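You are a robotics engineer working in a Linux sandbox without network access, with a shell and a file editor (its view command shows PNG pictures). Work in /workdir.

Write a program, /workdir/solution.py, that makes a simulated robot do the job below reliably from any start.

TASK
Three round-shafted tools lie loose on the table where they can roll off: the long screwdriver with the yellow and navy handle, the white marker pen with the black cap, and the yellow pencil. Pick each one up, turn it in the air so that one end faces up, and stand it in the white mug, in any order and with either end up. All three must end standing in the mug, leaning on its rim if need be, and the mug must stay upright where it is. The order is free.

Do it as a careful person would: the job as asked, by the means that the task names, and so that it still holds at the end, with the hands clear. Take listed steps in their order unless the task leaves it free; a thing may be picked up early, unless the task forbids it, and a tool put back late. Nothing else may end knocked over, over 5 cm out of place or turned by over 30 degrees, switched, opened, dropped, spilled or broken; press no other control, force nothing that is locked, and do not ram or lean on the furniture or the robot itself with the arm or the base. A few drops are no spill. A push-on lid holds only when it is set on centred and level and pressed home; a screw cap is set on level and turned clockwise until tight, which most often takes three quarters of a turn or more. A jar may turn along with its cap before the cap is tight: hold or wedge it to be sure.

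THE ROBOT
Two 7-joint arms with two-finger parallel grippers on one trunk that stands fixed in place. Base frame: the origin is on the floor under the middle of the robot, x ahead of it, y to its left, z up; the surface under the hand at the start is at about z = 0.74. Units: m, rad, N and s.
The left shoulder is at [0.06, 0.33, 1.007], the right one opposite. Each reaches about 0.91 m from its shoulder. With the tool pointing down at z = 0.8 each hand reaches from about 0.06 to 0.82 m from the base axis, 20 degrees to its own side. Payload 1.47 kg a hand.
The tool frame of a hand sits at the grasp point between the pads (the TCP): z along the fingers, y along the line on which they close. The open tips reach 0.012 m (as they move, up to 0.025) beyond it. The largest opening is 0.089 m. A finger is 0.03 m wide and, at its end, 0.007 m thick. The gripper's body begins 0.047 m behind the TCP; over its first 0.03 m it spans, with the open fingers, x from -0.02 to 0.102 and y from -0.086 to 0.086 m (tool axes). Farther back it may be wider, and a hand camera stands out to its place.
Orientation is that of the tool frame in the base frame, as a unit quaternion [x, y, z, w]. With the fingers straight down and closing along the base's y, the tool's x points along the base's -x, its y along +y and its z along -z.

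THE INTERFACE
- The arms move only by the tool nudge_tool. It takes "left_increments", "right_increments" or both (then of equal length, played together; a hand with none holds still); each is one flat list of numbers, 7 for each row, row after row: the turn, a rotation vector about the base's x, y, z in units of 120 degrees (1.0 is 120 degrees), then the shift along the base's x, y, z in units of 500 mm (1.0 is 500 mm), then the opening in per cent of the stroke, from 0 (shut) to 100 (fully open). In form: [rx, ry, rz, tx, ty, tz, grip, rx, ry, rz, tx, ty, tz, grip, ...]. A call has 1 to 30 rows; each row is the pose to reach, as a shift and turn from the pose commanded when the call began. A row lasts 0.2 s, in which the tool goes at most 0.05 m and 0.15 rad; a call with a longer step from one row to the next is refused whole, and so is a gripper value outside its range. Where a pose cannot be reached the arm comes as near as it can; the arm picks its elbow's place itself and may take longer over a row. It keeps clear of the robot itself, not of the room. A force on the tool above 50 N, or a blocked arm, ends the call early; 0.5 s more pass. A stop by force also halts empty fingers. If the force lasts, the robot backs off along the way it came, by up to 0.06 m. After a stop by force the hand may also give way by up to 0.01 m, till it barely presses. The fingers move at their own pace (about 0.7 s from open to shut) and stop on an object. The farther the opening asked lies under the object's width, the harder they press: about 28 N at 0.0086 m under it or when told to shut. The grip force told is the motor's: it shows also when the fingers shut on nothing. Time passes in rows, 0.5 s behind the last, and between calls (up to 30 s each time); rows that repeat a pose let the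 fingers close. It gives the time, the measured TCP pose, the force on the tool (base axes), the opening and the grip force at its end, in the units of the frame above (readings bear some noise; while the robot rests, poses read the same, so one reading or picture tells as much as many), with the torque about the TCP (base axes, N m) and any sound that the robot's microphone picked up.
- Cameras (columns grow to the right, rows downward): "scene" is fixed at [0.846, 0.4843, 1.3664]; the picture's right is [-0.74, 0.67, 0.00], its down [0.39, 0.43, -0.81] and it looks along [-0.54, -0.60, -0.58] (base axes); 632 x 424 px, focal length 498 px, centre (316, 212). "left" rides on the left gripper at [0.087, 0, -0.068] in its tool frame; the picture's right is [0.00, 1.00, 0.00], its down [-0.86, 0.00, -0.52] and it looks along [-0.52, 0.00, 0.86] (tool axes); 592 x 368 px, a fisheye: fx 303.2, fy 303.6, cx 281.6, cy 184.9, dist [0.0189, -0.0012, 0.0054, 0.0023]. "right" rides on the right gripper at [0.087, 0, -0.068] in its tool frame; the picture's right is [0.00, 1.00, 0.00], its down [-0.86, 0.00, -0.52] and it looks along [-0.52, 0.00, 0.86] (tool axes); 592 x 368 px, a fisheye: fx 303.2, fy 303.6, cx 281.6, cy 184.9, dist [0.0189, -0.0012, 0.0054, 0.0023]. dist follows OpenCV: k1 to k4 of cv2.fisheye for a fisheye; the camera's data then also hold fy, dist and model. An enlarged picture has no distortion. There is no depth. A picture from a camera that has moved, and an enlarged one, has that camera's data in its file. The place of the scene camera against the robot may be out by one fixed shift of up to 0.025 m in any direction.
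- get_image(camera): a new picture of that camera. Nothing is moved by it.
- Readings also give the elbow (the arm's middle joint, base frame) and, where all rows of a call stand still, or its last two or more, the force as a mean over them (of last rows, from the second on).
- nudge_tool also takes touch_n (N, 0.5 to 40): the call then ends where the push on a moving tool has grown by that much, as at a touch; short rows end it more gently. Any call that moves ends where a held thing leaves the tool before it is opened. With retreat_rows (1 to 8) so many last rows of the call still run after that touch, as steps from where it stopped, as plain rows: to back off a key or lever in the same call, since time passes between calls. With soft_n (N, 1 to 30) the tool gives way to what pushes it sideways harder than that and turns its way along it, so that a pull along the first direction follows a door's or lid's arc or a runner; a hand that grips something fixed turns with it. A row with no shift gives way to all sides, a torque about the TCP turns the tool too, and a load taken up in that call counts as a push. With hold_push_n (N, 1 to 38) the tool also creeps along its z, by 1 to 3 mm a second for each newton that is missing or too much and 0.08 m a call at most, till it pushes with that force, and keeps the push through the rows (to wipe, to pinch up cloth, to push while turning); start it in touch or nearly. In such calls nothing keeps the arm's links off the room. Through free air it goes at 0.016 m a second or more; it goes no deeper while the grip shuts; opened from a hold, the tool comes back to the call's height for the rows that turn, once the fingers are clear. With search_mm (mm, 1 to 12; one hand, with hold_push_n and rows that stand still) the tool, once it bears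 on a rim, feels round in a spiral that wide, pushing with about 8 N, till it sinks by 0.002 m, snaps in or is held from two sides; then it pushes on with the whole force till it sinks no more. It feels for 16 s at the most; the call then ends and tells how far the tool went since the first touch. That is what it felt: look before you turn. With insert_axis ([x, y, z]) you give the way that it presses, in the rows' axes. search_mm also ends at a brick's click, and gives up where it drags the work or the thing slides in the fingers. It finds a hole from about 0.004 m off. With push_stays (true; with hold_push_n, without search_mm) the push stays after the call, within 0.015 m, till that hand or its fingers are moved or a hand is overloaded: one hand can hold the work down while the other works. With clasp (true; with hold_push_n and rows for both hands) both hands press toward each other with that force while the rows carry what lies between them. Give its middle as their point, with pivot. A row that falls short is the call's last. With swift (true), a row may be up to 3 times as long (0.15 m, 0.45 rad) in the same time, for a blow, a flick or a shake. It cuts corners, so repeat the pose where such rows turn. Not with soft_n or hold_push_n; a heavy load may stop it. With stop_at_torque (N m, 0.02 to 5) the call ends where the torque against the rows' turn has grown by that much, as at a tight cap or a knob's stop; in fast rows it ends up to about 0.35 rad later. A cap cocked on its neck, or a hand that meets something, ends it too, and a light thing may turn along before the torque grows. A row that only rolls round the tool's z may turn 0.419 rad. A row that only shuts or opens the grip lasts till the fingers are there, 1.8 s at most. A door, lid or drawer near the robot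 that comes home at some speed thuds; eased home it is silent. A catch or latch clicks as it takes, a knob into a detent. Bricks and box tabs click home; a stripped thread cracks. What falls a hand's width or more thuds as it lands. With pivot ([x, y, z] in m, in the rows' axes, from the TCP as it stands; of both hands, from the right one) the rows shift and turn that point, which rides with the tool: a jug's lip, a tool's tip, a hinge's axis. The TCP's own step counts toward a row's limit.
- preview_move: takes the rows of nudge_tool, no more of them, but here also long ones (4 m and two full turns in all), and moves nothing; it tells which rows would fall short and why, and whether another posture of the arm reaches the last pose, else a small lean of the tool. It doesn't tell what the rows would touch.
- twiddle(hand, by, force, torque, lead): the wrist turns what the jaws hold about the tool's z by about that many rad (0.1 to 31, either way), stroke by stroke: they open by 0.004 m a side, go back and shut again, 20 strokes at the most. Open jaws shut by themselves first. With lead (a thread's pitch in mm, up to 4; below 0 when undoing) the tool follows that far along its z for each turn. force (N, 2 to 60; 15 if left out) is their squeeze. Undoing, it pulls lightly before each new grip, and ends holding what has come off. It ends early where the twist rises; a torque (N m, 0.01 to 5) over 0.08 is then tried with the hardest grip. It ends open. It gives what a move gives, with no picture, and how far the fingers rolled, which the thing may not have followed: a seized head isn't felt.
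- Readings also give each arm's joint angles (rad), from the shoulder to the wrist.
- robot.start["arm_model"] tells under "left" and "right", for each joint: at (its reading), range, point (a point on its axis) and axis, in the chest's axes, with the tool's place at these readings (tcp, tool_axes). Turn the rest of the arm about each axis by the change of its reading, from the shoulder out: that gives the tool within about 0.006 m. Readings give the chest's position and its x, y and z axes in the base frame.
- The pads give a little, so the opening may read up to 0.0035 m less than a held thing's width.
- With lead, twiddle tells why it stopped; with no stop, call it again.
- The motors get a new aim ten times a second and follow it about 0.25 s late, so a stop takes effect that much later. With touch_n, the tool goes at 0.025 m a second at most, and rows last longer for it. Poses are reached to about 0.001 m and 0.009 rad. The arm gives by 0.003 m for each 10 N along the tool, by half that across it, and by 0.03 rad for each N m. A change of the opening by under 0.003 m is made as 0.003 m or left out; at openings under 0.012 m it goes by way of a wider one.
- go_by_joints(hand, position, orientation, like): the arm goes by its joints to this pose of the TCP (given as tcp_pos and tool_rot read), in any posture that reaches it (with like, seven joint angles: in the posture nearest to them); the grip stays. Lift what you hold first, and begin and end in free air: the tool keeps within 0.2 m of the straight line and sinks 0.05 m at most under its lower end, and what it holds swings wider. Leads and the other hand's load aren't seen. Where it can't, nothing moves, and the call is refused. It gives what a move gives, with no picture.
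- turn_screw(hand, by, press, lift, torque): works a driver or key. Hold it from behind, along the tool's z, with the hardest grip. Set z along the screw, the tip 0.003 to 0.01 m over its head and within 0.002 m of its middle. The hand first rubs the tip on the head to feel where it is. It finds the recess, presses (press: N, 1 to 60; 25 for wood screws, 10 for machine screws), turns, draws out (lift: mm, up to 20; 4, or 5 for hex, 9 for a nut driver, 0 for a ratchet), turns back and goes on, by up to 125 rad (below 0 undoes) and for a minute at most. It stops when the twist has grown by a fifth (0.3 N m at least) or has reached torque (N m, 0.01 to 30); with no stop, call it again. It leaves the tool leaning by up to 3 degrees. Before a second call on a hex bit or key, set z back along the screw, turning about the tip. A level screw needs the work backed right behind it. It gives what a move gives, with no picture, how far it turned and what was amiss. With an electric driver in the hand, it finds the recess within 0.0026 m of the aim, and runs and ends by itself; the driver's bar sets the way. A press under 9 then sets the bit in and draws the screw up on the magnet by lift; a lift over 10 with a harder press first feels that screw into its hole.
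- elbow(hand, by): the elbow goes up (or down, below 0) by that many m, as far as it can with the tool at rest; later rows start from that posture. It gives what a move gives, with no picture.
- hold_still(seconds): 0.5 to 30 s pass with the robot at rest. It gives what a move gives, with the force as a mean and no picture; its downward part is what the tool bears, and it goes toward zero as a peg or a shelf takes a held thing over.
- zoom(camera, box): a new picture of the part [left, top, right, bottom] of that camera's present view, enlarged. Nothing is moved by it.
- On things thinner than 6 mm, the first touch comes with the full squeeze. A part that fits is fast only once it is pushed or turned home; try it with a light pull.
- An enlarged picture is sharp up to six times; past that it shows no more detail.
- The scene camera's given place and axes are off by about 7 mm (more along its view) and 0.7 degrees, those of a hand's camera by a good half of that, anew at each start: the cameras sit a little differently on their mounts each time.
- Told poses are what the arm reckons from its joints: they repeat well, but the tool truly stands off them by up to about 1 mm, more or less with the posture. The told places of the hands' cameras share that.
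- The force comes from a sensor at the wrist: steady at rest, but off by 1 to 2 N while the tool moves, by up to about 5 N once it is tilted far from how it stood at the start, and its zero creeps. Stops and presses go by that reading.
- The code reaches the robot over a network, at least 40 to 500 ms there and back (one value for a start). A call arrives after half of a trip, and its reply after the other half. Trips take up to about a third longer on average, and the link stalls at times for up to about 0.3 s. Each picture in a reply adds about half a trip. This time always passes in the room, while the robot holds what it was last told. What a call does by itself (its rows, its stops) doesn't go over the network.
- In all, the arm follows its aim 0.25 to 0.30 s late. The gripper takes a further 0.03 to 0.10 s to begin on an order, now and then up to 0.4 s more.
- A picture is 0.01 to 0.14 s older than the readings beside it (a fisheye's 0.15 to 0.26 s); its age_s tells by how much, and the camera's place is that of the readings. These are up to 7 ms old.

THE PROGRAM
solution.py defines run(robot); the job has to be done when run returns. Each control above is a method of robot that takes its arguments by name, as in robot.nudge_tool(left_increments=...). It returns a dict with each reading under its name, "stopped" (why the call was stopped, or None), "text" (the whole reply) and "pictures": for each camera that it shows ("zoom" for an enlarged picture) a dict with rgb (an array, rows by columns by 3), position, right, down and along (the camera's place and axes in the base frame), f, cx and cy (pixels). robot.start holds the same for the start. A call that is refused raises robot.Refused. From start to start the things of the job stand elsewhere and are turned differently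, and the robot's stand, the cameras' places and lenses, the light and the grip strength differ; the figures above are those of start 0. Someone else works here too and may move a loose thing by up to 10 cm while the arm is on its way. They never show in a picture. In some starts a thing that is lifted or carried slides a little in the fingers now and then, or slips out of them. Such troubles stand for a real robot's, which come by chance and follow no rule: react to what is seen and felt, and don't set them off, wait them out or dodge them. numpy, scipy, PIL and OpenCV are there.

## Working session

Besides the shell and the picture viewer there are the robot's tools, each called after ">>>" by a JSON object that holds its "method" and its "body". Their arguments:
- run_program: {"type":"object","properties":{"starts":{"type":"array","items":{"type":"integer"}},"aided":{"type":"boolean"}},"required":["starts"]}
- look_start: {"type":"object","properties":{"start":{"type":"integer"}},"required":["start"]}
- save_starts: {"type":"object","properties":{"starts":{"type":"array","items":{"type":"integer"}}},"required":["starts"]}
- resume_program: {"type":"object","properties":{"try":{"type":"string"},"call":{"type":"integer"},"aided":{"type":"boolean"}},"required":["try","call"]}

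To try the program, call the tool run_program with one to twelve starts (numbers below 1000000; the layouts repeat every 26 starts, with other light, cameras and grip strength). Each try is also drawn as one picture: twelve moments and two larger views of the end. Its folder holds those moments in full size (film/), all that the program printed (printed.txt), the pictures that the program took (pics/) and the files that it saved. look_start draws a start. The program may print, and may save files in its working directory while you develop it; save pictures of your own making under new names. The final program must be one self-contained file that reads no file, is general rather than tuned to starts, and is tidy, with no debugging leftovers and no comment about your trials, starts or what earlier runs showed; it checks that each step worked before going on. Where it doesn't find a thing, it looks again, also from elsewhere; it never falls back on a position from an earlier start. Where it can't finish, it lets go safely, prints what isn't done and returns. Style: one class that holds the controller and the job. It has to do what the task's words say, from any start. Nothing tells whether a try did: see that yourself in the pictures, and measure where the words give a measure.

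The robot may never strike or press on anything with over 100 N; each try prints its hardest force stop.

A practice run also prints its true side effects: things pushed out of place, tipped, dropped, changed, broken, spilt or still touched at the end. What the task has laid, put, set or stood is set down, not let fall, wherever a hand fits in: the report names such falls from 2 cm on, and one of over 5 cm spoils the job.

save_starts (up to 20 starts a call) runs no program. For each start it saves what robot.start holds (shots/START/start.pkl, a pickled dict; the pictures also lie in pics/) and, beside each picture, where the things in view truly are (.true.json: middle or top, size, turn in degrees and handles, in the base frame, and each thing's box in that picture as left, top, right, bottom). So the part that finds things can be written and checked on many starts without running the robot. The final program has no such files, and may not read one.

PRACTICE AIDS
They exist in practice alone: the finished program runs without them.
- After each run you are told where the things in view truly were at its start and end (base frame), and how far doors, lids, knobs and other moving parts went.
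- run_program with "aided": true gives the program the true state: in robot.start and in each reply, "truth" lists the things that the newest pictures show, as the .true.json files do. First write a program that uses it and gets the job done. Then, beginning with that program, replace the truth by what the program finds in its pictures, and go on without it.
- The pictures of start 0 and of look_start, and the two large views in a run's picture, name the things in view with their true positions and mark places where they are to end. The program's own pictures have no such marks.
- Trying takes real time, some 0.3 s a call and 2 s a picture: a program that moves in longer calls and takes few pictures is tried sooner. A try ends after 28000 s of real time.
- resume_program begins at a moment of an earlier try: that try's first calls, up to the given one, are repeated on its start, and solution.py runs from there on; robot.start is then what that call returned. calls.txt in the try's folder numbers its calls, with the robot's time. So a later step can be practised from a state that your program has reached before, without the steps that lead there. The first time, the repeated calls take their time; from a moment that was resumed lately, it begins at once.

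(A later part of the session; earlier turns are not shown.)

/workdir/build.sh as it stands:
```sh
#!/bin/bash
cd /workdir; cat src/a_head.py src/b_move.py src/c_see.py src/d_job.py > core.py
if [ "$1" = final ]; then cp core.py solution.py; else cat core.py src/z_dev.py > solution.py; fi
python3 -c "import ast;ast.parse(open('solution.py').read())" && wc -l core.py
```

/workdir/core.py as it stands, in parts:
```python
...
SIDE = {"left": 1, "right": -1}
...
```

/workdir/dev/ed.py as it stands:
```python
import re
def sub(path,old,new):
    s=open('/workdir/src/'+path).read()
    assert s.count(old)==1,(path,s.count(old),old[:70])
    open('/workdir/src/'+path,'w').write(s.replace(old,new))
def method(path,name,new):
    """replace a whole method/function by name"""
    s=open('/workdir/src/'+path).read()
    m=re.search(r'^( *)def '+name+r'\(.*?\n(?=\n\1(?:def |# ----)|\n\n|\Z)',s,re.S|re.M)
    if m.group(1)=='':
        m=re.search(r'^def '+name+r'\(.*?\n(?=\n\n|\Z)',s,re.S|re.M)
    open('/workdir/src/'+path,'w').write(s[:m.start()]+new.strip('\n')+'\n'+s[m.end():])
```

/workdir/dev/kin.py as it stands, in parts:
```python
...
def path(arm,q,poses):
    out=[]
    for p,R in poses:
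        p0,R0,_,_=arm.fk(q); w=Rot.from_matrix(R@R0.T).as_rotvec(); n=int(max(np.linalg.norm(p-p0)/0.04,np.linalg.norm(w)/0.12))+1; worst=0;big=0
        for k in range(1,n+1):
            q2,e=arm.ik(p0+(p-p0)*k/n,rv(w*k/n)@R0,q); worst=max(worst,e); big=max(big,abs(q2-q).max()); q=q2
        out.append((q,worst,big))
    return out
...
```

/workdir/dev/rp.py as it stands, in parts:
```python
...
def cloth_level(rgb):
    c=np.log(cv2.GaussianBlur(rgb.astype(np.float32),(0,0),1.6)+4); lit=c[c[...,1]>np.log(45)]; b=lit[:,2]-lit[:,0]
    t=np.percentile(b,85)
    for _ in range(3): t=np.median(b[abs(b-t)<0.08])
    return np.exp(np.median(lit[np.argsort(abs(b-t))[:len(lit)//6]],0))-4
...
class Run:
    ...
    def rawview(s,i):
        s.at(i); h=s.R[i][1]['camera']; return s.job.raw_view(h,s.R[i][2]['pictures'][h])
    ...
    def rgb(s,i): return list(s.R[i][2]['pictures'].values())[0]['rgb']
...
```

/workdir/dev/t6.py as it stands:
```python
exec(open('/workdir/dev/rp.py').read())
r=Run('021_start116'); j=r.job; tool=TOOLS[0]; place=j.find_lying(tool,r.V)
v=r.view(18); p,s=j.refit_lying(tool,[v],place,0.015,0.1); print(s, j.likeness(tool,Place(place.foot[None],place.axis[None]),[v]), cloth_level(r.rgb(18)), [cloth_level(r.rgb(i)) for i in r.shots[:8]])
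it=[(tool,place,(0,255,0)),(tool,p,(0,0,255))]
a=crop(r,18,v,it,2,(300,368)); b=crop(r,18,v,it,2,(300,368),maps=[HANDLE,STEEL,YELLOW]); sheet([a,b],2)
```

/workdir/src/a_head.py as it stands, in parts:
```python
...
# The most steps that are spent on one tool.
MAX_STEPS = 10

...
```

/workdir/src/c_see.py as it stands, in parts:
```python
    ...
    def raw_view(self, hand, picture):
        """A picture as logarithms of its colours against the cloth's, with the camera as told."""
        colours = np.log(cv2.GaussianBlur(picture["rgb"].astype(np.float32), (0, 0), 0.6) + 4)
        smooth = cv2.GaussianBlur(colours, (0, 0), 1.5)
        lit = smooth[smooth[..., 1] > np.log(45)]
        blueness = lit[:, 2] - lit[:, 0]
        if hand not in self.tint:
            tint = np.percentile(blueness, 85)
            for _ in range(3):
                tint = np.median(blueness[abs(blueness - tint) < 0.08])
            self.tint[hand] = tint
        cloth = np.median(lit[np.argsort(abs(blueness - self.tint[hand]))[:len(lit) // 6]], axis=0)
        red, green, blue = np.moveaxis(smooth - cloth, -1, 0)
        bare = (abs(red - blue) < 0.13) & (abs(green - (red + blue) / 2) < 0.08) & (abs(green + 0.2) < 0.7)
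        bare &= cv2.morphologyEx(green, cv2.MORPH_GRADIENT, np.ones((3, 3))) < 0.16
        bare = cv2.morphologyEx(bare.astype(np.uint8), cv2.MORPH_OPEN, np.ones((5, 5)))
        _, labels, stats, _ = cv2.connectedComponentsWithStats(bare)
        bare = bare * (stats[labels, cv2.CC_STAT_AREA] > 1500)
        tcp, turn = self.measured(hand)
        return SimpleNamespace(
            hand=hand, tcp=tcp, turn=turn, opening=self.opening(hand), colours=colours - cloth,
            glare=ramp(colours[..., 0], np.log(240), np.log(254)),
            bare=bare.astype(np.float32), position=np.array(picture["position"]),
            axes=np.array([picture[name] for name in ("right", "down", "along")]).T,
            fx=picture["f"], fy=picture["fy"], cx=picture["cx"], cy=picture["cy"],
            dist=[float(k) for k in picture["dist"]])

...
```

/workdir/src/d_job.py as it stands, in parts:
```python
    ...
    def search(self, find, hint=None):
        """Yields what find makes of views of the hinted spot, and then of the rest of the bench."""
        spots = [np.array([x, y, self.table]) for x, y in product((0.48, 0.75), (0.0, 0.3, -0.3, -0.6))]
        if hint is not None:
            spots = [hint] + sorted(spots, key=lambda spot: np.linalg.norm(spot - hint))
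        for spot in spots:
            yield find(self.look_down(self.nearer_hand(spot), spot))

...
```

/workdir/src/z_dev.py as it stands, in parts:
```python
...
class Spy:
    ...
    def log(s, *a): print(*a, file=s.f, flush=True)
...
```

View /workdir/dev/o.png

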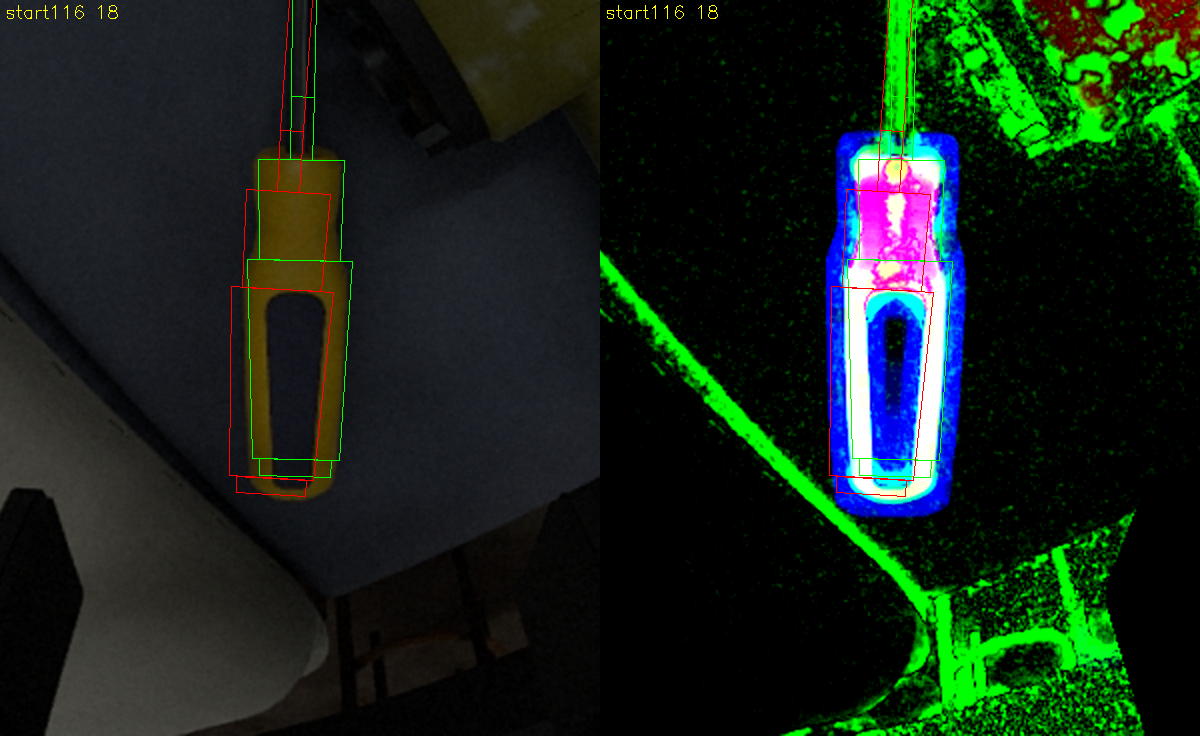

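```bash
cd /workdir && python3 - <<'E'
import sys; sys.path.insert(0,'dev')
from ed import *
sub('c_see.py','lit = smooth[smooth[..., 1] > np.log(45)]','lit = smooth[smooth[..., 1] > np.percentile(smooth[..., 1], 70) - 1]')
E
sed -i 's/lit=c\[c\[...,1\]>np.log(45)\]/lit=c[c[...,1]>np.percentile(c[...,1],70)-1]/' dev/rp.py; ./build.sh; python3 dev/t6.py; cat dev/pe.py; cat > dev/lv.py <<'E'
exec(open('/workdir/dev/rp.py').read())
for d in sorted(sum((glob.glob('/workdir/runs/'+g) for g in sys.argv[1:]),[])):
    r=Run(os.path.basename(d),False); o=r.name
    for h in SIDE:
        L=[]
        for i in r.shots:
            if r.R[i][1]['camera']!=h: continue
            v=r.rawview(i); c=np.log(cv2.GaussianBlur(r.rgb(i).astype(np.float32),(0,0),0.6)+4)-v.colours; L.append(np.r_[np.exp(c[0,0,1])-4,c[0,0,2]-c[0,0,0]])
        L=np.array(L); o+=f' | {h[0]} {L[:,0].min():.0f}-{np.median(L[:,0]):.0f}-{L[:,0].max():.0f} b {L[:,1].min():.2f}-{L[:,1].max():.2f}'
    print(o)
E
python3 dev/lv.py '021*' '020*' '016*' '014*'
```

```text
1272 core.py
0.6215155967757221 [0.5] [27.2 30.4 36.1] [array([36.9, 41.3, 48.9], dtype=float32), array([114.8, 123.5, 139.2], dtype=float32), array([30.5, 34. , 40.4], dtype=float32), array([35.7, 39.9, 47.3], dtype=float32), array([30.3, 33.6, 40. ], dtype=float32), array([114.2, 123.4, 138.7], dtype=float32), array([114.2, 123.3, 138.6], dtype=float32), array([113.6, 122.3, 138.6], dtype=float32)]
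"""offline perception evaluation on recorded aided runs: pe.py kinds [run globs]"""
exec(open('/workdir/dev/rp.py').read())
import re,multiprocessing as mp
cv2.setNumThreads(1)
TN={t.name:t for t in TOOLS}
def events(name):
    ev=[];shots=[];pend=[];hold=None;last=[]
    for l in open(f'/workdir/runs/{name}/log.txt'):
        m=re.match(r'  #(\d+) get_image',l)
        if m: pend.append(int(m[1])); continue
        m=re.match(r'> pick (\w+) ([a-z ]+) \[(.*)\]',l)
        if m: hand,tool,hold=m[1],TN[m[2]],Hold(*map(float,m[3].split())); pend=[]
        if l.startswith('refit_lying'): ev.append(('hover',pend[-1:],tool,hold,hand)); pend=[]
        if l.startswith('find_mug'):
            last=pend[-8:] if not ev else pend[-3:]; pend=[]; ev.append(('mug',last,None,None,None))
        if l.startswith('find_lying') and pend: ev.append(('lying',pend[-2:],TN[re.match(r'find_lying: ([a-z ]+) s=',l)[1]],None,None)); pend=[]
        if l.startswith('measure_hold'): ev.append(('hold',last,tool,hold,hand))
    return ev
def work(a):
    name,kinds=a; r=Run(name); j=r.job; out=[]; sc=[0]; o=j.optimise; cache={}
    def opt(*a,**k):
        x=o(*a,**k); sc[0]=x[1]; return x
    j.optimise=opt; first=True
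    if 'survey' in kinds:
        j.mug=r.mug(16); out.append(('surv','table',name,0,0,[(j.table-0.74)*1000]))
        m=j.find_mug(r.V); out.append(('surv','mug',name,0,sc[0],((m-j.mug)*1000)[:2] if m is not None else [np.nan]*2))
        for tool in TOOLS:
            tp=r.lying(tool,16); p=j.find_lying(tool,r.V)
            e=(middle_of(tool,p)-middle_of(tool,tp))*1000 if p else np.full(3,np.nan)
            out.append(('surv',tool.name,name,0,sc[0],[e@tp.axis,e@np.cross(UP,tp.axis),e[2]]))
    for kind,calls,tool,hold,hand in events(name):
        if kind not in kinds and not (kind=='mug' and 'stand' in kinds): continue
        if not calls: continue
        V=[cache.get(i) or cache.setdefault(i,r.view(i)) for i in calls]; i=calls[-1]; r.at(i); j.mug=r.mug(i)
        for k in [k for k in cache if k<i-12]: del cache[k]
        if kind=='hover':
            tp=r.lying(tool,i); ex=Place(tp.foot+np.r_[j.random.normal(size=2)*0.003,0],tp.axis)
            p,s=j.refit_lying(tool,V,ex,0.015,0.1); e=(middle_of(tool,p)-middle_of(tool,tp))*1000
            out.append((kind,tool.name+('-st' if abs(hold.station-tool.grip)<0.004 else '-sh'),name,i,s,[e@tp.axis,e@np.cross(UP,tp.axis),np.degrees(wrap(bearing(p.axis)-bearing(tp.axis)))]))
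            for k in range(6):
                d=direction(j.random.uniform(0,7))*j.random.uniform(0.03,0.1); ex=Place(tp.foot+d,tp.axis)
                p,s=j.refit_lying(tool,V,ex,0.015,0.1)
                if np.linalg.norm(middle_of(tool,p)-middle_of(tool,ex))<0.018: out.append((kind,tool.name+'-NEG',name,i,s,[0]))
        if kind=='lying':
            tp=r.lying(tool,i); p=j.find_lying(tool,V)
            e=(middle_of(tool,p)-middle_of(tool,tp))*1000 if p else np.full(3,np.nan)
            out.append((kind,tool.name,name,i,sc[0],[e@tp.axis,e@np.cross(UP,tp.axis),e[2]]))
        if kind=='hold':
            j.held[hand]=tool,hold
            try: j.measure_hold(hand,V)
            except RuntimeError: pass
            p=carried(j.pose(hand),j.held[hand][1]); e=(middle_of(tool,p)-r.tr(tool,i)['centre'])*1000; T=turn_of(j.pose(hand))
            out.append((kind,f'{tool.name}-{len(V)}',name,i,sc[0],[e@p.axis,e@T[:,1],e@np.cross(p.axis,T[:,1]),100*(j.held[hand][1].angle-hold.angle)])); j.held[hand]=None
        if kind=='mug':
            m=j.find_mug(V)
            if 'mug' in kinds: out.append((kind,str(len(V)),name,i,sc[0],((m-j.mug)*1000)[:2] if m is not None else [np.nan]*2))
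            if 'stand' in kinds and len(V) in (2,3) and m is not None:
                j.mug=m
                for t in TOOLS:
                    c=np.array(r.tr(t,i)['centre']); inside=np.linalg.norm((c-m)[:2])<0.05 and c[2]<0.9
                    j.standing={}; p=j.find_standing(t,V)
                    e=(middle_of(t,p)-c)*1000 if p is not None and inside else np.full(3,np.nan if inside else 0)
                    out.append(('stand',f"{t.name}-{len(V)}{'' if inside else '-NEG'}",name,i,sc[0],e[:2]))
    return out
if __name__=='__main__':
    kinds=sys.argv[1].split(','); names=sorted(os.path.basename(d) for g in (sys.argv[2:] or ['009_*','01*']) for d in glob.glob('/workdir/runs/'+g) if os.path.exists(d+'/rec.pkl'))
    with mp.Pool(2) as P: res=[x for o in P.map(work,[(n,kinds) for n in names],1) for x in o]
    pickle.dump(res,open('/tmp/pe.pkl','wb'))
    for key in sorted({x[:2] for x in res}):
        X=[x for x in res if x[:2]==key]; S=np.array([x[4] for x in X]); E=np.array([x[5] for x in X]); w=X[int(np.nan_to_num(abs(E),nan=99).max(1).argmax())]; lo=X[S.argmax() if 'NEG' in key[1] else S.argmin()]
        print(f"{key[0]:5} {key[1]:18} n={len(X):2} s={S.min():.2f}/{np.median(S):.2f}/{S.max():.2f} @{lo[2][1:]}#{lo[3]}"+('' if 'NEG' in key[1] else f" mean={np.nanmean(E,0)} sd={np.nanstd(E,0)} worst={np.array(w[5])} @{w[2][1:]}#{w[3]}"))
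014_start43 | l 85-110-132 b 0.21-0.21 | r 84-96-154 b 0.21-0.22
014_start45 | l 82-97-118 b 0.05-0.06 | r 74-87-125 b 0.13-0.14
014_start46 | l 91-131-143 b 0.26-0.27 | r 79-88-145 b 0.28-0.28
014_start47 | l 81-99-113 b 0.11-0.12 | r 98-108-124 b 0.14-0.14
014_start48 | l 84-112-134 b 0.19-0.19 | r 91-100-149 b 0.18-0.18
014_start49 | l 83-99-122 b 0.15-0.16 | r 79-93-128 b 0.19-0.20
014_start50 | l 91-124-158 b 0.23-0.24 | r 92-105-174 b 0.23-0.24
014_start51 | l 90-118-136 b 0.12-0.12 | r 71-103-127 b 0.27-0.27
016_start57 | l 87-104-162 b 0.23-0.24 | r 80-93-158 b 0.24-0.25
016_start58 | l 87-101-127 b 0.19-0.20 | r 86-95-156 b 0.27-0.28
016_start59 | l 70-93-112 b 0.20-0.21 | r 83-99-136 b 0.08-0.09
016_start62 | l 83-97-110 b 0.26-0.26 | r 103-120-130 b 0.21-0.21
016_start70 | l 75-93-102 b 0.26-0.27 | r 74-89-135 b 0.26-0.27
016_start72 | l 68-84-97 b 0.25-0.26 | r 99-122-138 b 0.36-0.36
016_start74 | l 95-114-124 b 0.20-0.21 | r 68-89-129 b 0.29-0.30
016_start75 | l 121-166-198 b 0.22-0.23 | r 64-74-124 b 0.32-0.33
020_start104 | l 80-111-142 b 0.32-0.32 | r 75-93-154 b 0.23-0.24
020_start80 | l 88-113-129 b 0.17-0.17 | r 87-105-156 b 0.24-0.24
020_start81 | l 80-99-112 b 0.25-0.26 | r 80-93-134 b 0.17-0.17
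020_start82 | l 79-104-126 b 0.21-0.21 | r 70-84-126 b 0.22-0.22
020_start86 | l 87-108-149 b 0.23-0.24 | r 93-105-181 b 0.14-0.15
020_start89 | l 89-112-130 b 0.37-0.37 | r 97-113-130 b 0.35-0.35
020_start90 | l 78-105-143 b 0.18-0.18 | r 81-96-162 b 0.19-0.20
020_start91 | l 77-96-104 b 0.25-0.25 | r 101-110-126 b 0.27-0.28
020_start93 | l 85-117-140 b 0.23-0.23 | r 79-90-148 b 0.27-0.27
020_start94 | l 120-134-187 b 0.16-0.17 | r 92-105-179 b 0.33-0.34
021_start105 | l 90-132-165 b 0.18-0.19 | r 66-75-139 b 0.15-0.16
021_start110 | l 122-145-213 b 0.19-0.20 | r 68-80-141 b 0.18-0.19
021_start113 | l 79-92-116 b 0.22-0.23 | r 67-88-117 b 0.26-0.26
021_start116 | l 28-36-45 b 0.25-0.26 | r 84-104-127 b 0.18-0.19
021_start117 | l 75-104-119 b 0.11-0.12 | r 101-111-131 b 0.11-0.11
021_start118 | l 86-104-127 b 0.24-0.24 | r 90-99-144 b 0.21-0.21
021_start121 | l 76-98-107 b 0.26-0.26 | r 89-100-110 b 0.26-0.26
021_start124 | l 89-110-119 b 0.17-0.18 | r 76-93-129 b 0.17-0.17
021_start126 | l 88-109-121 b 0.20-0.21 | r 81-96-133 b 0.21-0.22
021_start129 | l 87-100-117 b 0.26-0.26 | r 86-108-140 b 0.26-0.26
```

```bash
cd /workdir && echo base; python3 dev/pe.py survey,hover,hold,mug,stand '013*' | cut -c1-150; echo dark; LEVEL=30 NOISE=1.2 python3 dev/pe.py survey,hover,hold,mug,stand '013*' | cut -c1-150
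```

```text
base
hold  marker pen-1       n= 8 s=0.67/0.73/0.77 @13_start13#70 mean=[-2.3 -0.6  0.2  4.7] sd=[1.2 0.4 0.9 5.8] worst=[-3.4 -0.8 -1.5 14.8] @13_start0#8
hold  marker pen-2       n= 8 s=0.52/0.58/0.64 @13_start13#68 mean=[-2.  -0.4  0.4  4.2] sd=[1.2 0.2 0.9 4.8] worst=[-2.7 -0.5 -0.4 15.2] @13_start0#8
hold  pencil-1           n= 8 s=0.63/0.70/0.73 @13_start14#95 mean=[-1.8 -0.1  0.9 -0.2] sd=[0.8 0.4 0.4 0.5] worst=[-3.   0.1  0.5 -0.3] @13_start15#
hold  pencil-2           n= 8 s=0.65/0.70/0.75 @13_start14#93 mean=[-1.7 -0.1  0.9 -0. ] sd=[0.7 0.4 0.5 0.4] worst=[-2.7  0.6  1.1 -0.1] @13_start15#
hold  screwdriver-1      n= 8 s=0.46/0.49/0.54 @13_start14#41 mean=[-2.1 -0.   0.8  4. ] sd=[1.2 0.4 0.9 4.7] worst=[-3.2 -0.2  1.5 13.6] @13_start14#
hold  screwdriver-2      n= 8 s=0.40/0.51/0.55 @13_start13#42 mean=[-1.2 -0.   0.4  2.7] sd=[1.4 0.4 0.5 4.1] worst=[-0.5  0.   1.1 10.5] @13_start14#
hover marker pen-sh      n= 2 s=0.75/0.76/0.78 @13_start0#57 mean=[-1.6  0.7 -0.6] sd=[0.7 0.6 0. ] worst=[-2.4  1.3 -0.7] @13_start0#57
hover marker pen-st      n= 8 s=0.45/0.48/0.66 @13_start13#58 mean=[-0.5  1.2 -0.2] sd=[1.1 0.3 0.3] worst=[-1.9  0.7  0.2] @13_start11#69
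hover pencil-NEG         n=46 s=0.00/0.00/0.13 @13_start14#82
hover pencil-sh          n= 7 s=0.75/0.88/0.96 @13_start12#85 mean=[-1.1 -0.1  0. ] sd=[0.7 0.9 0.4] worst=[-2.4 -0.4  0.6] @13_start11#96
hover pencil-st          n=10 s=0.84/0.95/0.96 @13_start15#96 mean=[ 0.2 -0.  -0.2] sd=[1.1 0.8 0.3] worst=[ 2.  -0.1 -0.6] @13_start12#98
hover screwdriver-NEG    n= 9 s=0.07/0.09/0.13 @13_start11#30
hover screwdriver-sh     n= 8 s=0.60/0.64/0.65 @13_start12#18 mean=[ 0.1 -0.5 -0.5] sd=[0.8 0.6 0.2] worst=[ 1.6  0.1 -0.8] @13_start16#18
hover screwdriver-st     n= 8 s=0.65/0.70/0.75 @13_start14#29 mean=[ 0.2 -0.3 -0.3] sd=[0.7 1.  0.4] worst=[ 0.2 -2.4 -0.4] @13_start12#31
mug   1                  n=24 s=0.30/0.59/0.71 @13_start12#124 mean=[-0.  -1.1] sd=[0.8 1.1] worst=[ 0.5 -3.5] @13_start11#43
mug   2                  n=24 s=0.41/0.72/0.89 @13_start12#122 mean=[-0.3 -1.1] sd=[0.7 1.1] worst=[-0.6 -2.9] @13_start11#41
mug   3                  n=24 s=0.35/0.62/0.81 @13_start12#135 mean=[-0.2 -0.9] sd=[0.7 1. ] worst=[-0.6 -3. ] @13_start11#54
mug   8                  n= 8 s=0.68/0.82/0.86 @13_start12#15 mean=[-0.3 -0.6] sd=[1.  0.7] worst=[ 2.  -0.5] @13_start12#15
stand marker pen-2       n= 8 s=0.35/0.39/0.43 @13_start11#121 mean=[1.1 1.4] sd=[1.5 0.7] worst=[4. 2.] @13_start13#124
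stand marker pen-2-NEG   n=16 s=0.07/0.11/0.14 @13_start13#68
stand marker pen-3       n=16 s=0.27/0.41/0.48 @13_start13#137 mean=[1.4 2.1] sd=[1.9 1. ] worst=[5.2 3.4] @13_start13#81
stand marker pen-3-NEG   n= 8 s=0.13/0.14/0.16 @13_start9#53
stand pencil-2-NEG       n=24 s=0.00/0.16/0.19 @13_start9#105
stand pencil-3           n= 8 s=0.55/0.60/0.66 @13_start12#135 mean=[2. 1.] sd=[2.  3.8] worst=[ 2.4 10.8] @13_start9#118
stand pencil-3-NEG       n=16 s=0.20/0.24/0.27 @13_start12#55
stand screwdriver-2      n=16 s=0.41/0.45/0.50 @13_start13#124 mean=[-0.9 -1.9] sd=[1.3 0.8] worst=[-4.1 -3.5] @13_start0#81
stand screwdriver-2-NEG  n= 8 s=0.07/0.07/0.09 @13_start12#42
stand screwdriver-3      n=24 s=0.42/0.46/0.51 @13_start13#81 mean=[-0.3 -1.3] sd=[1.3 0.9] worst=[-3.7 -2.6] @13_start0#94
surv  marker pen         n= 8 s=0.64/0.70/0.74 @13_start13#0 mean=[-0.9  0.9 -1.1] sd=[0.8 0.9 0.9] worst=[-1.4  2.6 -0.2] @13_start9#0
surv  mug                n= 8 s=0.68/0.82/0.86 @13_start12#0 mean=[-0.3 -0.7] sd=[1.  0.7] worst=[ 2.1 -0.6] @13_start12#0
surv  pencil             n= 8 s=0.57/0.80/0.89 @13_start11#0 mean=[-0.8 -0.  -1.3] sd=[0.9 1.1 0.9] worst=[-0.9  1.2 -2.4] @13_start14#0
surv  screwdriver        n= 8 s=0.67/0.71/0.75 @13_start9#0 mean=[-0.7 -0.1 -1.1] sd=[0.7 0.7 0.9] worst=[-0.9 -0.5 -2.2] @13_start14#0
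surv  table              n= 8 s=0.00/0.00/0.00 @13_start0#0 mean=[-1.1] sd=[0.9] worst=[-2.2] @13_start14#0
dark
hold  marker pen-1       n= 8 s=0.62/0.66/0.71 @13_start13#70 mean=[-2.1 -0.6  0.1  4.6] sd=[1.3 0.4 1.2 5.4] worst=[-3.5 -0.8 -1.8 13.7] @13_start0#8
hold  marker pen-2       n= 8 s=0.47/0.53/0.56 @13_start13#68 mean=[-1.8 -0.4  0.5  4.2] sd=[1.2 0.2 0.8 4.9] worst=[-2.7 -0.5 -0.5 15.5] @13_start0#8
hold  pencil-1           n= 8 s=0.61/0.67/0.71 @13_start14#95 mean=[-1.6 -0.1  1.   0. ] sd=[0.9 0.4 0.6 0.4] worst=[-2.7  0.1  0.3  0.1] @13_start15#
hold  pencil-2           n= 8 s=0.60/0.65/0.70 @13_start14#93 mean=[-1.7 -0.1  1.   0.1] sd=[0.8 0.4 0.6 0.4] worst=[-2.5 -0.6  0.2  0.2] @13_start12#
hold  screwdriver-1      n= 8 s=0.36/0.41/0.48 @13_start14#41 mean=[-1.6 -0.   0.7  4.1] sd=[1.6 0.4 1.  4.7] worst=[-3.3 -0.2  2.5 14.2] @13_start14#
hold  screwdriver-2      n= 8 s=0.32/0.40/0.46 @13_start13#42 mean=[-0.8 -0.   0.4  2.5] sd=[2.2 0.4 0.7 4.1] worst=[-0.1  0.   1.1 10.4] @13_start14#
hover marker pen-sh      n= 2 s=0.69/0.70/0.72 @13_start0#57 mean=[-1.6  0.6 -0.6] sd=[0.4 0.5 0. ] worst=[-2.   1.1 -0.6] @13_start0#57
hover marker pen-st      n= 8 s=0.43/0.46/0.62 @13_start12#58 mean=[-0.6  1.4 -0.1] sd=[1.4 0.5 0.4] worst=[-2.1  0.9  0.4] @13_start13#58
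hover pencil-NEG         n=39 s=0.00/0.00/0.00 @13_start0#97
hover pencil-sh          n= 7 s=0.68/0.86/0.96 @13_start12#85 mean=[-1. -0. -0.] sd=[0.9 1.  0.4] worst=[-2.4 -0.4  0.6] @13_start11#96
hover pencil-st          n=10 s=0.81/0.93/0.97 @13_start14#82 mean=[ 0.1  0.2 -0.2] sd=[1.  0.8 0.3] worst=[ 2.   0.  -0.6] @13_start12#98
hover screwdriver-NEG    n= 8 s=0.01/0.09/0.09 @13_start9#18
hover screwdriver-sh     n= 8 s=0.54/0.60/0.63 @13_start12#18 mean=[ 0.2  0.1 -0.3] sd=[1.  0.5 0.3] worst=[ 1.9  0.7 -0.8] @13_start16#18
hover screwdriver-st     n= 8 s=0.36/0.55/0.68 @13_start12#31 mean=[-1.5  0.3 -0.2] sd=[3.6 0.8 0.3] worst=[-10.2  -0.3   0.1] @13_start12#31
mug   1                  n=24 s=0.28/0.56/0.67 @13_start12#124 mean=[-0.  -1.2] sd=[0.9 1.1] worst=[ 0.4 -3.8] @13_start11#43
mug   2                  n=24 s=0.39/0.70/0.86 @13_start12#122 mean=[-0.3 -1.2] sd=[0.8 1. ] worst=[-0.8 -3.2] @13_start11#41
mug   3                  n=24 s=0.34/0.60/0.79 @13_start12#135 mean=[-0.3 -0.9] sd=[0.7 1. ] worst=[-0.8 -3.2] @13_start11#54
mug   8                  n= 8 s=0.64/0.80/0.85 @13_start12#15 mean=[-0.3 -0.5] sd=[1.1 0.6] worst=[ 2.2 -0.5] @13_start12#15
stand marker pen-2       n= 8 s=0.33/0.36/0.39 @13_start13#124 mean=[0.8 1.1] sd=[1.4 0.8] worst=[3.9 1.4] @13_start13#124
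stand marker pen-2-NEG   n=16 s=0.07/0.11/0.14 @13_start11#80
stand marker pen-3       n=16 s=0.26/0.38/0.43 @13_start13#137 mean=[1.1 1.9] sd=[1.5 1. ] worst=[1.1 3.8] @13_start12#135
stand marker pen-3-NEG   n= 8 s=0.12/0.13/0.15 @13_start11#54
stand pencil-2-NEG       n=24 s=0.00/0.17/0.20 @13_start9#105
stand pencil-3           n= 8 s=0.51/0.58/0.62 @13_start12#135 mean=[2.2 1.5] sd=[2.3 4.1] worst=[ 2.8 12.1] @13_start9#118
stand pencil-3-NEG       n=16 s=0.20/0.25/0.28 @13_start11#54
stand screwdriver-2      n=16 s=0.34/0.39/0.43 @13_start13#124 mean=[-1.3 -2. ] sd=[1.2 0.7] worst=[-4.6 -3.5] @13_start0#81
stand screwdriver-2-NEG  n= 8 s=0.06/0.07/0.09 @13_start0#41
stand screwdriver-3      n=24 s=0.37/0.40/0.43 @13_start13#81 mean=[-0.9 -1.6] sd=[1.4 1.2] worst=[-4.5 -3.3] @13_start0#94
surv  marker pen         n= 8 s=0.59/0.63/0.68 @13_start13#0 mean=[-0.9  0.8 -1. ] sd=[0.8 0.9 1. ] worst=[-1.2  2.4  0. ] @13_start9#0
surv  mug                n= 8 s=0.64/0.80/0.85 @13_start12#0 mean=[-0.3 -0.5] sd=[1.1 0.7] worst=[ 2.2 -0.4] @13_start12#0
surv  pencil             n= 8 s=0.57/0.74/0.86 @13_start11#0 mean=[-1.1 -0.  -1.2] sd=[1.  1.2 1. ] worst=[-2.5 -1.4  0.6] @13_start11#0
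surv  screwdriver        n= 8 s=0.53/0.60/0.68 @13_start12#0 mean=[ 0.  -0.2 -1. ] sd=[0.8 0.5 1. ] worst=[-0.2 -0.6 -2.2] @13_start13#0
surv  table              n= 8 s=0.00/0.00/0.00 @13_start0#0 mean=[-1.] sd=[1.] worst=[-2.2] @13_start13#0
```

```bash
cd /workdir && sed -n 100,106p runs/021_start110/calls.txt | cut -c1-200; cp solution.py /tmp/sol_dev.py; cat > solution.py <<'E'
import numpy as np
def run(robot):
    def show(tag):
        r = robot.get_image(camera='left')
        t = [a for a in r['truth'] if a['name'] == 'pencil']
        print(tag, t and {k: t[0].get(k) for k in ('centre', 'tilt', 'foot_top_z')})
    print(robot.start['left_tcp_pos'], robot.start['left_gripper_width'], robot.start['left_grip_force'])
    show('start')
    for i in range(9):
        r = robot.nudge_tool(left_increments=[0, 0, 0, 0, 0, 0.02, 0])
        show(f"t={r['time']:.1f} p={r['left_tcp_pos']} w={r['left_gripper_width']} f={r['left_grip_force']} {str(r['stopped'])[:40]}")
        if r['left_gripper_width'] < 0.003: break
E
```

```text
100 289.2 s nudge_tool
101 291.9 s nudge_tool
102 293.8 s nudge_tool
103 295.6 s nudge_tool
104 297.7 s nudge_tool
105 300.9 s nudge_tool
106 306.3 s nudge_tool
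```

>>> {"method": "resume_program", "body": {"try": "021_start110", "call": 102, "aided": true}}

```text
start 110: the program ran to its end; ended at 307 s after 15 calls; force stops 0; side effects: none; picture: runs/022_start110/film.png
truly, at the start (base frame, m): marker pen middle [0.41, -0.165, 0.749], turned 0.0 degrees; mug middle [0.83, 0.071, 0.787], turned 18.0 degrees; pencil middle [0.778, -0.256, 0.744], turned 30.0 degrees; navy-striped screwdriver middle [0.523, 0.05, 0.755], turned -34.0 degrees; olive air stapler magazine slide middle [0.415, -0.11, 0.762], slid to 0.0 (shut 0.0, open 0.11); olive air stapler trigger middle [0.47, -0.07, 0.762], turned to -0.0 degrees (shut 0.0, open 14.0); olive air stapler middle [0.441, -0.05, 0.762], turned -89.0 degrees; olive air stapler hose coupler middle [0.315, -0.034, 0.762], turned -89.0 degrees
truly, at the end (base frame, m): marker pen middle [0.805, 0.083, 0.814], turned -17.0 degrees; mug middle [0.83, 0.071, 0.787], turned 18.0 degrees; pencil middle [0.628, 0.03, 0.744], turned 74.0 degrees; navy-striped screwdriver middle [0.825, 0.062, 0.879], turned 27.0 degrees; olive air stapler middle [0.441, -0.05, 0.762], turned -89.0 degrees; olive air stapler trigger middle [0.47, -0.07, 0.762], turned to -0.0 degrees (shut 0.0, open 14.0); mobile phone middle [0.793, -0.083, 0.745], turned -102.0 degrees; olive air stapler magazine slide middle [0.415, -0.11, 0.762], slid to 0.0 (shut 0.0, open 0.11); olive air stapler hose coupler middle [0.315, -0.034, 0.762], turned -89.0 degrees; yellow air stapler middle [0.433, -0.819, 0.762], turned -82.0 degrees; yellow air stapler trigger middle [0.464, -0.836, 0.762], turned to -0.0 degrees (shut 0.0, open 14.0); linen cover middle [0.522, 0.4,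 0.779], its own corners [[0.291, 0.607, 0.751], [0.313, 0.17, 0.75], [0.747, 0.2, 0.742], [0.725, 0.622, 0.742]], 82% lying open; spare seat pad middle [0.522, 0.4, 0.747], turned -87.0 degrees
truly, parts that move: olive air stapler magazine slide slides from 0 (shut) to 110 (open) mm: 0 at the start, 0 to 0 on the way, 0 at the end; olive air stapler trigger turns from 0 (shut) to 14 (open) degrees: -0 at the start, -0 to -0 on the way, -0 at the end; yellow air stapler trigger turns from 0 (shut) to 14 (open) degrees: -0 at the start, -0 to -0 on the way, -0 at the end
[0.6122, -0.0275, 0.7672] 0.0075 28.0
start {'centre': [0.63, 0.038, 0.744], 'tilt': 0, 'foot_top_z': [0.74, 0.748]}
t=295.5 p=[0.6127, -0.0274, 0.776] w=0.0075 f=0.0 None {'centre': [0.631, 0.037, 0.75], 'tilt': 3, 'foot_top_z': [0.741, 0.759]}
t=297.3 p=[0.6122, -0.028, 0.7874] w=0.0075 f=28.3 None {'centre': [0.63, 0.037, 0.76], 'tilt': 3, 'foot_top_z': [0.751, 0.769]}
t=299.0 p=[0.612, -0.0277, 0.7965] w=0.0075 f=28.3 None {'centre': [0.631, 0.037, 0.77], 'tilt': 3, 'foot_top_z': [0.761, 0.779]}
t=300.7 p=[0.6122, -0.0273, 0.8067] w=0.0075 f=27.7 None {'centre': [0.631, 0.037, 0.779], 'tilt': 3, 'foot_top_z': [0.77, 0.788]}
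t=302.4 p=[0.6127, -0.0277, 0.8167] w=0.0075 f=28.5 None {'centre': [0.63, 0.037, 0.79], 'tilt': 4, 'foot_top_z': [0.781, 0.799]}
t=304.1 p=[0.6121, -0.0275, 0.8268] w=0.0065 f=1.5 None {'centre': [0.628, 0.03, 0.744], 'tilt': 0, 'foot_top_z': [0.74, 0.748]}
t=305.8 p=[0.6124, -0.0278, 0.8306] w=0.0 f=22.6 stopped in row 1 (left hand): the held t {'centre': [0.628, 0.03, 0.744], 'tilt': 0, 'foot_top_z': [0.74, 0.748]}
```

```bash
cd /workdir && cp /tmp/sol_dev.py solution.py && python3 - <<'E'
import glob,re,collections
C=collections.defaultdict(lambda:[0,0]); per=[]
for d in sorted(glob.glob('runs/0*')):
    n=int(d[5:8])
    if n in (18,19,22,15,11,12) or n<9: continue
    try: L=open(d+'/log.txt').read().split('\n')
    except: continue
    cur=None; seq=''
    for i,l in enumerate(L):
        m=re.match(r'> pick (\w+) ([a-z ]+) \[(.*)\]',l)
        if m:
            h=list(map(float,m[3].split())); st=abs(h[0]-{'screwdriver':.14,'marker pen':.116,'pencil':.148}[m[2]])<0.008
            cur=(m[2],'stand' if st else 'shift',m[1], (n>=16) if m[2]=='pencil' else None); C[cur][0]+=1; seq+=m[2][0].upper() if st else m[2][0]
        if l.startswith('!!!') and 'slipped' in l:
            C[cur][1]+=1; z=re.search(r'p=\[.*?, .*?, (.*?)\]',L[i-1])[1]; seq+=f'!({(float(z)-0.767)*100:.0f})'
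    if '!' in seq: per.append(d[5:]+' '+seq)
for k in sorted(C,key=str): print(k,C[k])
print(*per,sep='\n')
E
```

```text
('marker pen', 'shift', 'left', None) [4, 0]
('marker pen', 'stand', 'left', None) [59, 4]
('pencil', 'shift', 'left', False) [13, 0]
('pencil', 'shift', 'left', True) [2, 0]
('pencil', 'shift', 'right', False) [19, 0]
('pencil', 'shift', 'right', True) [21, 0]
('pencil', 'stand', 'left', False) [31, 5]
('pencil', 'stand', 'left', True) [34, 6]
('screwdriver', 'shift', 'left', None) [62, 0]
('screwdriver', 'stand', 'left', None) [57, 0]
009_start1 sSMP!(8)P
009_start18 sSMpP!(6)P
010_start10 sSMpP!(5)P
013_start12 sSMpP!(9)P
013_start13 sSMpP!(8)P
014_start49 sSM!(7)MpP
016_start75 sssssSSM!(5)MpP
020_start93 sSM!(4)MP
021_start105 sSMP!(7)P!(5)P
021_start110 sSMpP!(4)P!(8)P!(4)P
021_start124 sSMpP!(9)P
021_start126 sSM!(4)MpP
```

```bash
cd /workdir && sed -i 's/^MAX_STEPS = 10/MAX_STEPS = 14/' src/a_head.py && ./build.sh && ls shots | wc -l && du -sh shots runs && df -h /workdir | tail -1
```

```text
1272 core.py
60
180M	shots
2.7G	runs
/dev/vda        252G  4.3G   77G   6% /
```

>>> {"method": "save_starts", "body": {"starts": [200,201,202,203,204,205,206,207,208,209,210,211,212,213,214,215,216,217,218,219]}}

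```text
shots/200: start.pkl, pics/000_scene.true.json, pics/000_right.true.json, pics/000_left.true.json
shots/201: start.pkl, pics/000_scene.true.json, pics/000_right.true.json, pics/000_left.true.json
shots/202: start.pkl, pics/000_scene.true.json, pics/000_right.true.json, pics/000_left.true.json
shots/203: start.pkl, pics/000_scene.true.json, pics/000_right.true.json, pics/000_left.true.json
shots/204: start.pkl, pics/000_scene.true.json, pics/000_right.true.json, pics/000_left.true.json
shots/205: start.pkl, pics/000_scene.true.json, pics/000_right.true.json, pics/000_left.true.json
shots/206: start.pkl, pics/000_scene.true.json, pics/000_right.true.json, pics/000_left.true.json
shots/207: start.pkl, pics/000_scene.true.json, pics/000_right.true.json, pics/000_left.true.json
shots/208: start.pkl, pics/000_scene.true.json, pics/000_right.true.json, pics/000_left.true.json
shots/209: start.pkl, pics/000_scene.true.json, pics/000_right.true.json, pics/000_left.true.json
shots/210: start.pkl, pics/000_scene.true.json, pics/000_right.true.json, pics/000_left.true.json
shots/211: start.pkl, pics/000_scene.true.json, pics/000_right.true.json, pics/000_left.true.json
shots/212: start.pkl, pics/000_scene.true.json, pics/000_right.true.json, pics/000_left.true.json
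shots/213: start.pkl, pics/000_scene.true.json, pics/000_right.true.json, pics/000_left.true.json
shots/214: start.pkl, pics/000_scene.true.json, pics/000_right.true.json, pics/000_left.true.json
shots/215: start.pkl, pics/000_scene.true.json, pics/000_right.true.json, pics/000_left.true.json
shots/216: start.pkl, pics/000_scene.true.json, pics/000_right.true.json, pics/000_left.true.json
shots/217: start.pkl, pics/000_scene.true.json, pics/000_right.true.json, pics/000_left.true.json
shots/218: start.pkl, pics/000_scene.true.json, pics/000_right.true.json, pics/000_left.true.json
shots/219: start.pkl, pics/000_scene.true.json, pics/000_right.true.json, pics/000_left.true.json
```

>>> {"method": "save_starts", "body": {"starts": [220,221,222,223,224,225,226,227,228,229,230,231,232,233,234,235,236,237,238,239]}}

```text
shots/220: start.pkl, pics/000_scene.true.json, pics/000_right.true.json, pics/000_left.true.json
shots/221: start.pkl, pics/000_scene.true.json, pics/000_right.true.json, pics/000_left.true.json
shots/222: start.pkl, pics/000_scene.true.json, pics/000_right.true.json, pics/000_left.true.json
shots/223: start.pkl, pics/000_scene.true.json, pics/000_right.true.json, pics/000_left.true.json
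shots/224: start.pkl, pics/000_scene.true.json, pics/000_right.true.json, pics/000_left.true.json
shots/225: start.pkl, pics/000_scene.true.json, pics/000_right.true.json, pics/000_left.true.json
shots/226: start.pkl, pics/000_scene.true.json, pics/000_right.true.json, pics/000_left.true.json
shots/227: start.pkl, pics/000_scene.true.json, pics/000_right.true.json, pics/000_left.true.json
shots/228: start.pkl, pics/000_scene.true.json, pics/000_right.true.json, pics/000_left.true.json
shots/229: start.pkl, pics/000_scene.true.json, pics/000_right.true.json, pics/000_left.true.json
shots/230: start.pkl, pics/000_scene.true.json, pics/000_right.true.json, pics/000_left.true.json
shots/231: start.pkl, pics/000_scene.true.json, pics/000_right.true.json, pics/000_left.true.json
shots/232: start.pkl, pics/000_scene.true.json, pics/000_right.true.json, pics/000_left.true.json
shots/233: start.pkl, pics/000_scene.true.json, pics/000_right.true.json, pics/000_left.true.json
shots/234: start.pkl, pics/000_scene.true.json, pics/000_right.true.json, pics/000_left.true.json
shots/235: start.pkl, pics/000_scene.true.json, pics/000_right.true.json, pics/000_left.true.json
shots/236: start.pkl, pics/000_scene.true.json, pics/000_right.true.json, pics/000_left.true.json
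shots/237: start.pkl, pics/000_scene.true.json, pics/000_right.true.json, pics/000_left.true.json
shots/238: start.pkl, pics/000_scene.true.json, pics/000_right.true.json, pics/000_left.true.json
shots/239: start.pkl, pics/000_scene.true.json, pics/000_right.true.json, pics/000_left.true.json
```

>>> {"method": "save_starts", "body": {"starts": [240,241,242,243,244,245,246,247,248,249,250,251,252,253,254,255,256,257,258,259]}}

```text
shots/240: start.pkl, pics/000_scene.true.json, pics/000_right.true.json, pics/000_left.true.json
shots/241: start.pkl, pics/000_scene.true.json, pics/000_right.true.json, pics/000_left.true.json
shots/242: start.pkl, pics/000_scene.true.json, pics/000_right.true.json, pics/000_left.true.json
shots/243: start.pkl, pics/000_scene.true.json, pics/000_right.true.json, pics/000_left.true.json
shots/244: start.pkl, pics/000_scene.true.json, pics/000_right.true.json, pics/000_left.true.json
shots/245: start.pkl, pics/000_scene.true.json, pics/000_right.true.json, pics/000_left.true.json
shots/246: start.pkl, pics/000_scene.true.json, pics/000_right.true.json, pics/000_left.true.json
shots/247: start.pkl, pics/000_scene.true.json, pics/000_right.true.json, pics/000_left.true.json
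shots/248: start.pkl, pics/000_scene.true.json, pics/000_right.true.json, pics/000_left.true.json
shots/249: start.pkl, pics/000_scene.true.json, pics/000_right.true.json, pics/000_left.true.json
shots/250: start.pkl, pics/000_scene.true.json, pics/000_right.true.json, pics/000_left.true.json
shots/251: start.pkl, pics/000_scene.true.json, pics/000_right.true.json, pics/000_left.true.json
shots/252: start.pkl, pics/000_scene.true.json, pics/000_right.true.json, pics/000_left.true.json
shots/253: start.pkl, pics/000_scene.true.json, pics/000_right.true.json, pics/000_left.true.json
shots/254: start.pkl, pics/000_scene.true.json, pics/000_right.true.json, pics/000_left.true.json
shots/255: start.pkl, pics/000_scene.true.json, pics/000_right.true.json, pics/000_left.true.json
shots/256: start.pkl, pics/000_scene.true.json, pics/000_right.true.json, pics/000_left.true.json
shots/257: start.pkl, pics/000_scene.true.json, pics/000_right.true.json, pics/000_left.true.json
shots/258: start.pkl, pics/000_scene.true.json, pics/000_right.true.json, pics/000_left.true.json
shots/259: start.pkl, pics/000_scene.true.json, pics/000_right.true.json, pics/000_left.true.json
```

>>> {"method": "save_starts", "body": {"starts": [260,261,262,263,264,265,266,267,268,269,270,271,272,273,274,275,276,277,278,279]}}

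```text
shots/260: start.pkl, pics/000_scene.true.json, pics/000_right.true.json, pics/000_left.true.json
shots/261: start.pkl, pics/000_scene.true.json, pics/000_right.true.json, pics/000_left.true.json
shots/262: start.pkl, pics/000_scene.true.json, pics/000_right.true.json, pics/000_left.true.json
shots/263: start.pkl, pics/000_scene.true.json, pics/000_right.true.json, pics/000_left.true.json
shots/264: start.pkl, pics/000_scene.true.json, pics/000_right.true.json, pics/000_left.true.json
shots/265: start.pkl, pics/000_scene.true.json, pics/000_right.true.json, pics/000_left.true.json
shots/266: start.pkl, pics/000_scene.true.json, pics/000_right.true.json, pics/000_left.true.json
shots/267: start.pkl, pics/000_scene.true.json, pics/000_right.true.json, pics/000_left.true.json
shots/268: start.pkl, pics/000_scene.true.json, pics/000_right.true.json, pics/000_left.true.json
shots/269: start.pkl, pics/000_scene.true.json, pics/000_right.true.json, pics/000_left.true.json
shots/270: start.pkl, pics/000_scene.true.json, pics/000_right.true.json, pics/000_left.true.json
shots/271: start.pkl, pics/000_scene.true.json, pics/000_right.true.json, pics/000_left.true.json
shots/272: start.pkl, pics/000_scene.true.json, pics/000_right.true.json, pics/000_left.true.json
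shots/273: start.pkl, pics/000_scene.true.json, pics/000_right.true.json, pics/000_left.true.json
shots/274: start.pkl, pics/000_scene.true.json, pics/000_right.true.json, pics/000_left.true.json
shots/275: start.pkl, pics/000_scene.true.json, pics/000_right.true.json, pics/000_left.true.json
shots/276: start.pkl, pics/000_scene.true.json, pics/000_right.true.json, pics/000_left.true.json
shots/277: start.pkl, pics/000_scene.true.json, pics/000_right.true.json, pics/000_left.true.json
shots/278: start.pkl, pics/000_scene.true.json, pics/000_right.true.json, pics/000_left.true.json
shots/279: start.pkl, pics/000_scene.true.json, pics/000_right.true.json, pics/000_left.true.json
```

>>> {"method": "save_starts", "body": {"starts": [280,281,282,283,284,285,286,287,288,289,290,291,292,293,294,295,296,297,298,299]}}

```text
shots/280: start.pkl, pics/000_scene.true.json, pics/000_right.true.json, pics/000_left.true.json
shots/281: start.pkl, pics/000_scene.true.json, pics/000_right.true.json, pics/000_left.true.json
shots/282: start.pkl, pics/000_scene.true.json, pics/000_right.true.json, pics/000_left.true.json
shots/283: start.pkl, pics/000_scene.true.json, pics/000_right.true.json, pics/000_left.true.json
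shots/284: start.pkl, pics/000_scene.true.json, pics/000_right.true.json, pics/000_left.true.json
shots/285: start.pkl, pics/000_scene.true.json, pics/000_right.true.json, pics/000_left.true.json
shots/286: start.pkl, pics/000_scene.true.json, pics/000_right.true.json, pics/000_left.true.json
shots/287: start.pkl, pics/000_scene.true.json, pics/000_right.true.json, pics/000_left.true.json
shots/288: start.pkl, pics/000_scene.true.json, pics/000_right.true.json, pics/000_left.true.json
shots/289: start.pkl, pics/000_scene.true.json, pics/000_right.true.json, pics/000_left.true.json
shots/290: start.pkl, pics/000_scene.true.json, pics/000_right.true.json, pics/000_left.true.json
shots/291: start.pkl, pics/000_scene.true.json, pics/000_right.true.json, pics/000_left.true.json
shots/292: start.pkl, pics/000_scene.true.json, pics/000_right.true.json, pics/000_left.true.json
shots/293: start.pkl, pics/000_scene.true.json, pics/000_right.true.json, pics/000_left.true.json
shots/294: start.pkl, pics/000_scene.true.json, pics/000_right.true.json, pics/000_left.true.json
shots/295: start.pkl, pics/000_scene.true.json, pics/000_right.true.json, pics/000_left.true.json
shots/296: start.pkl, pics/000_scene.true.json, pics/000_right.true.json, pics/000_left.true.json
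shots/297: start.pkl, pics/000_scene.true.json, pics/000_right.true.json, pics/000_left.true.json
shots/298: start.pkl, pics/000_scene.true.json, pics/000_right.true.json, pics/000_left.true.json
shots/299: start.pkl, pics/000_scene.true.json, pics/000_right.true.json, pics/000_left.true.json
```

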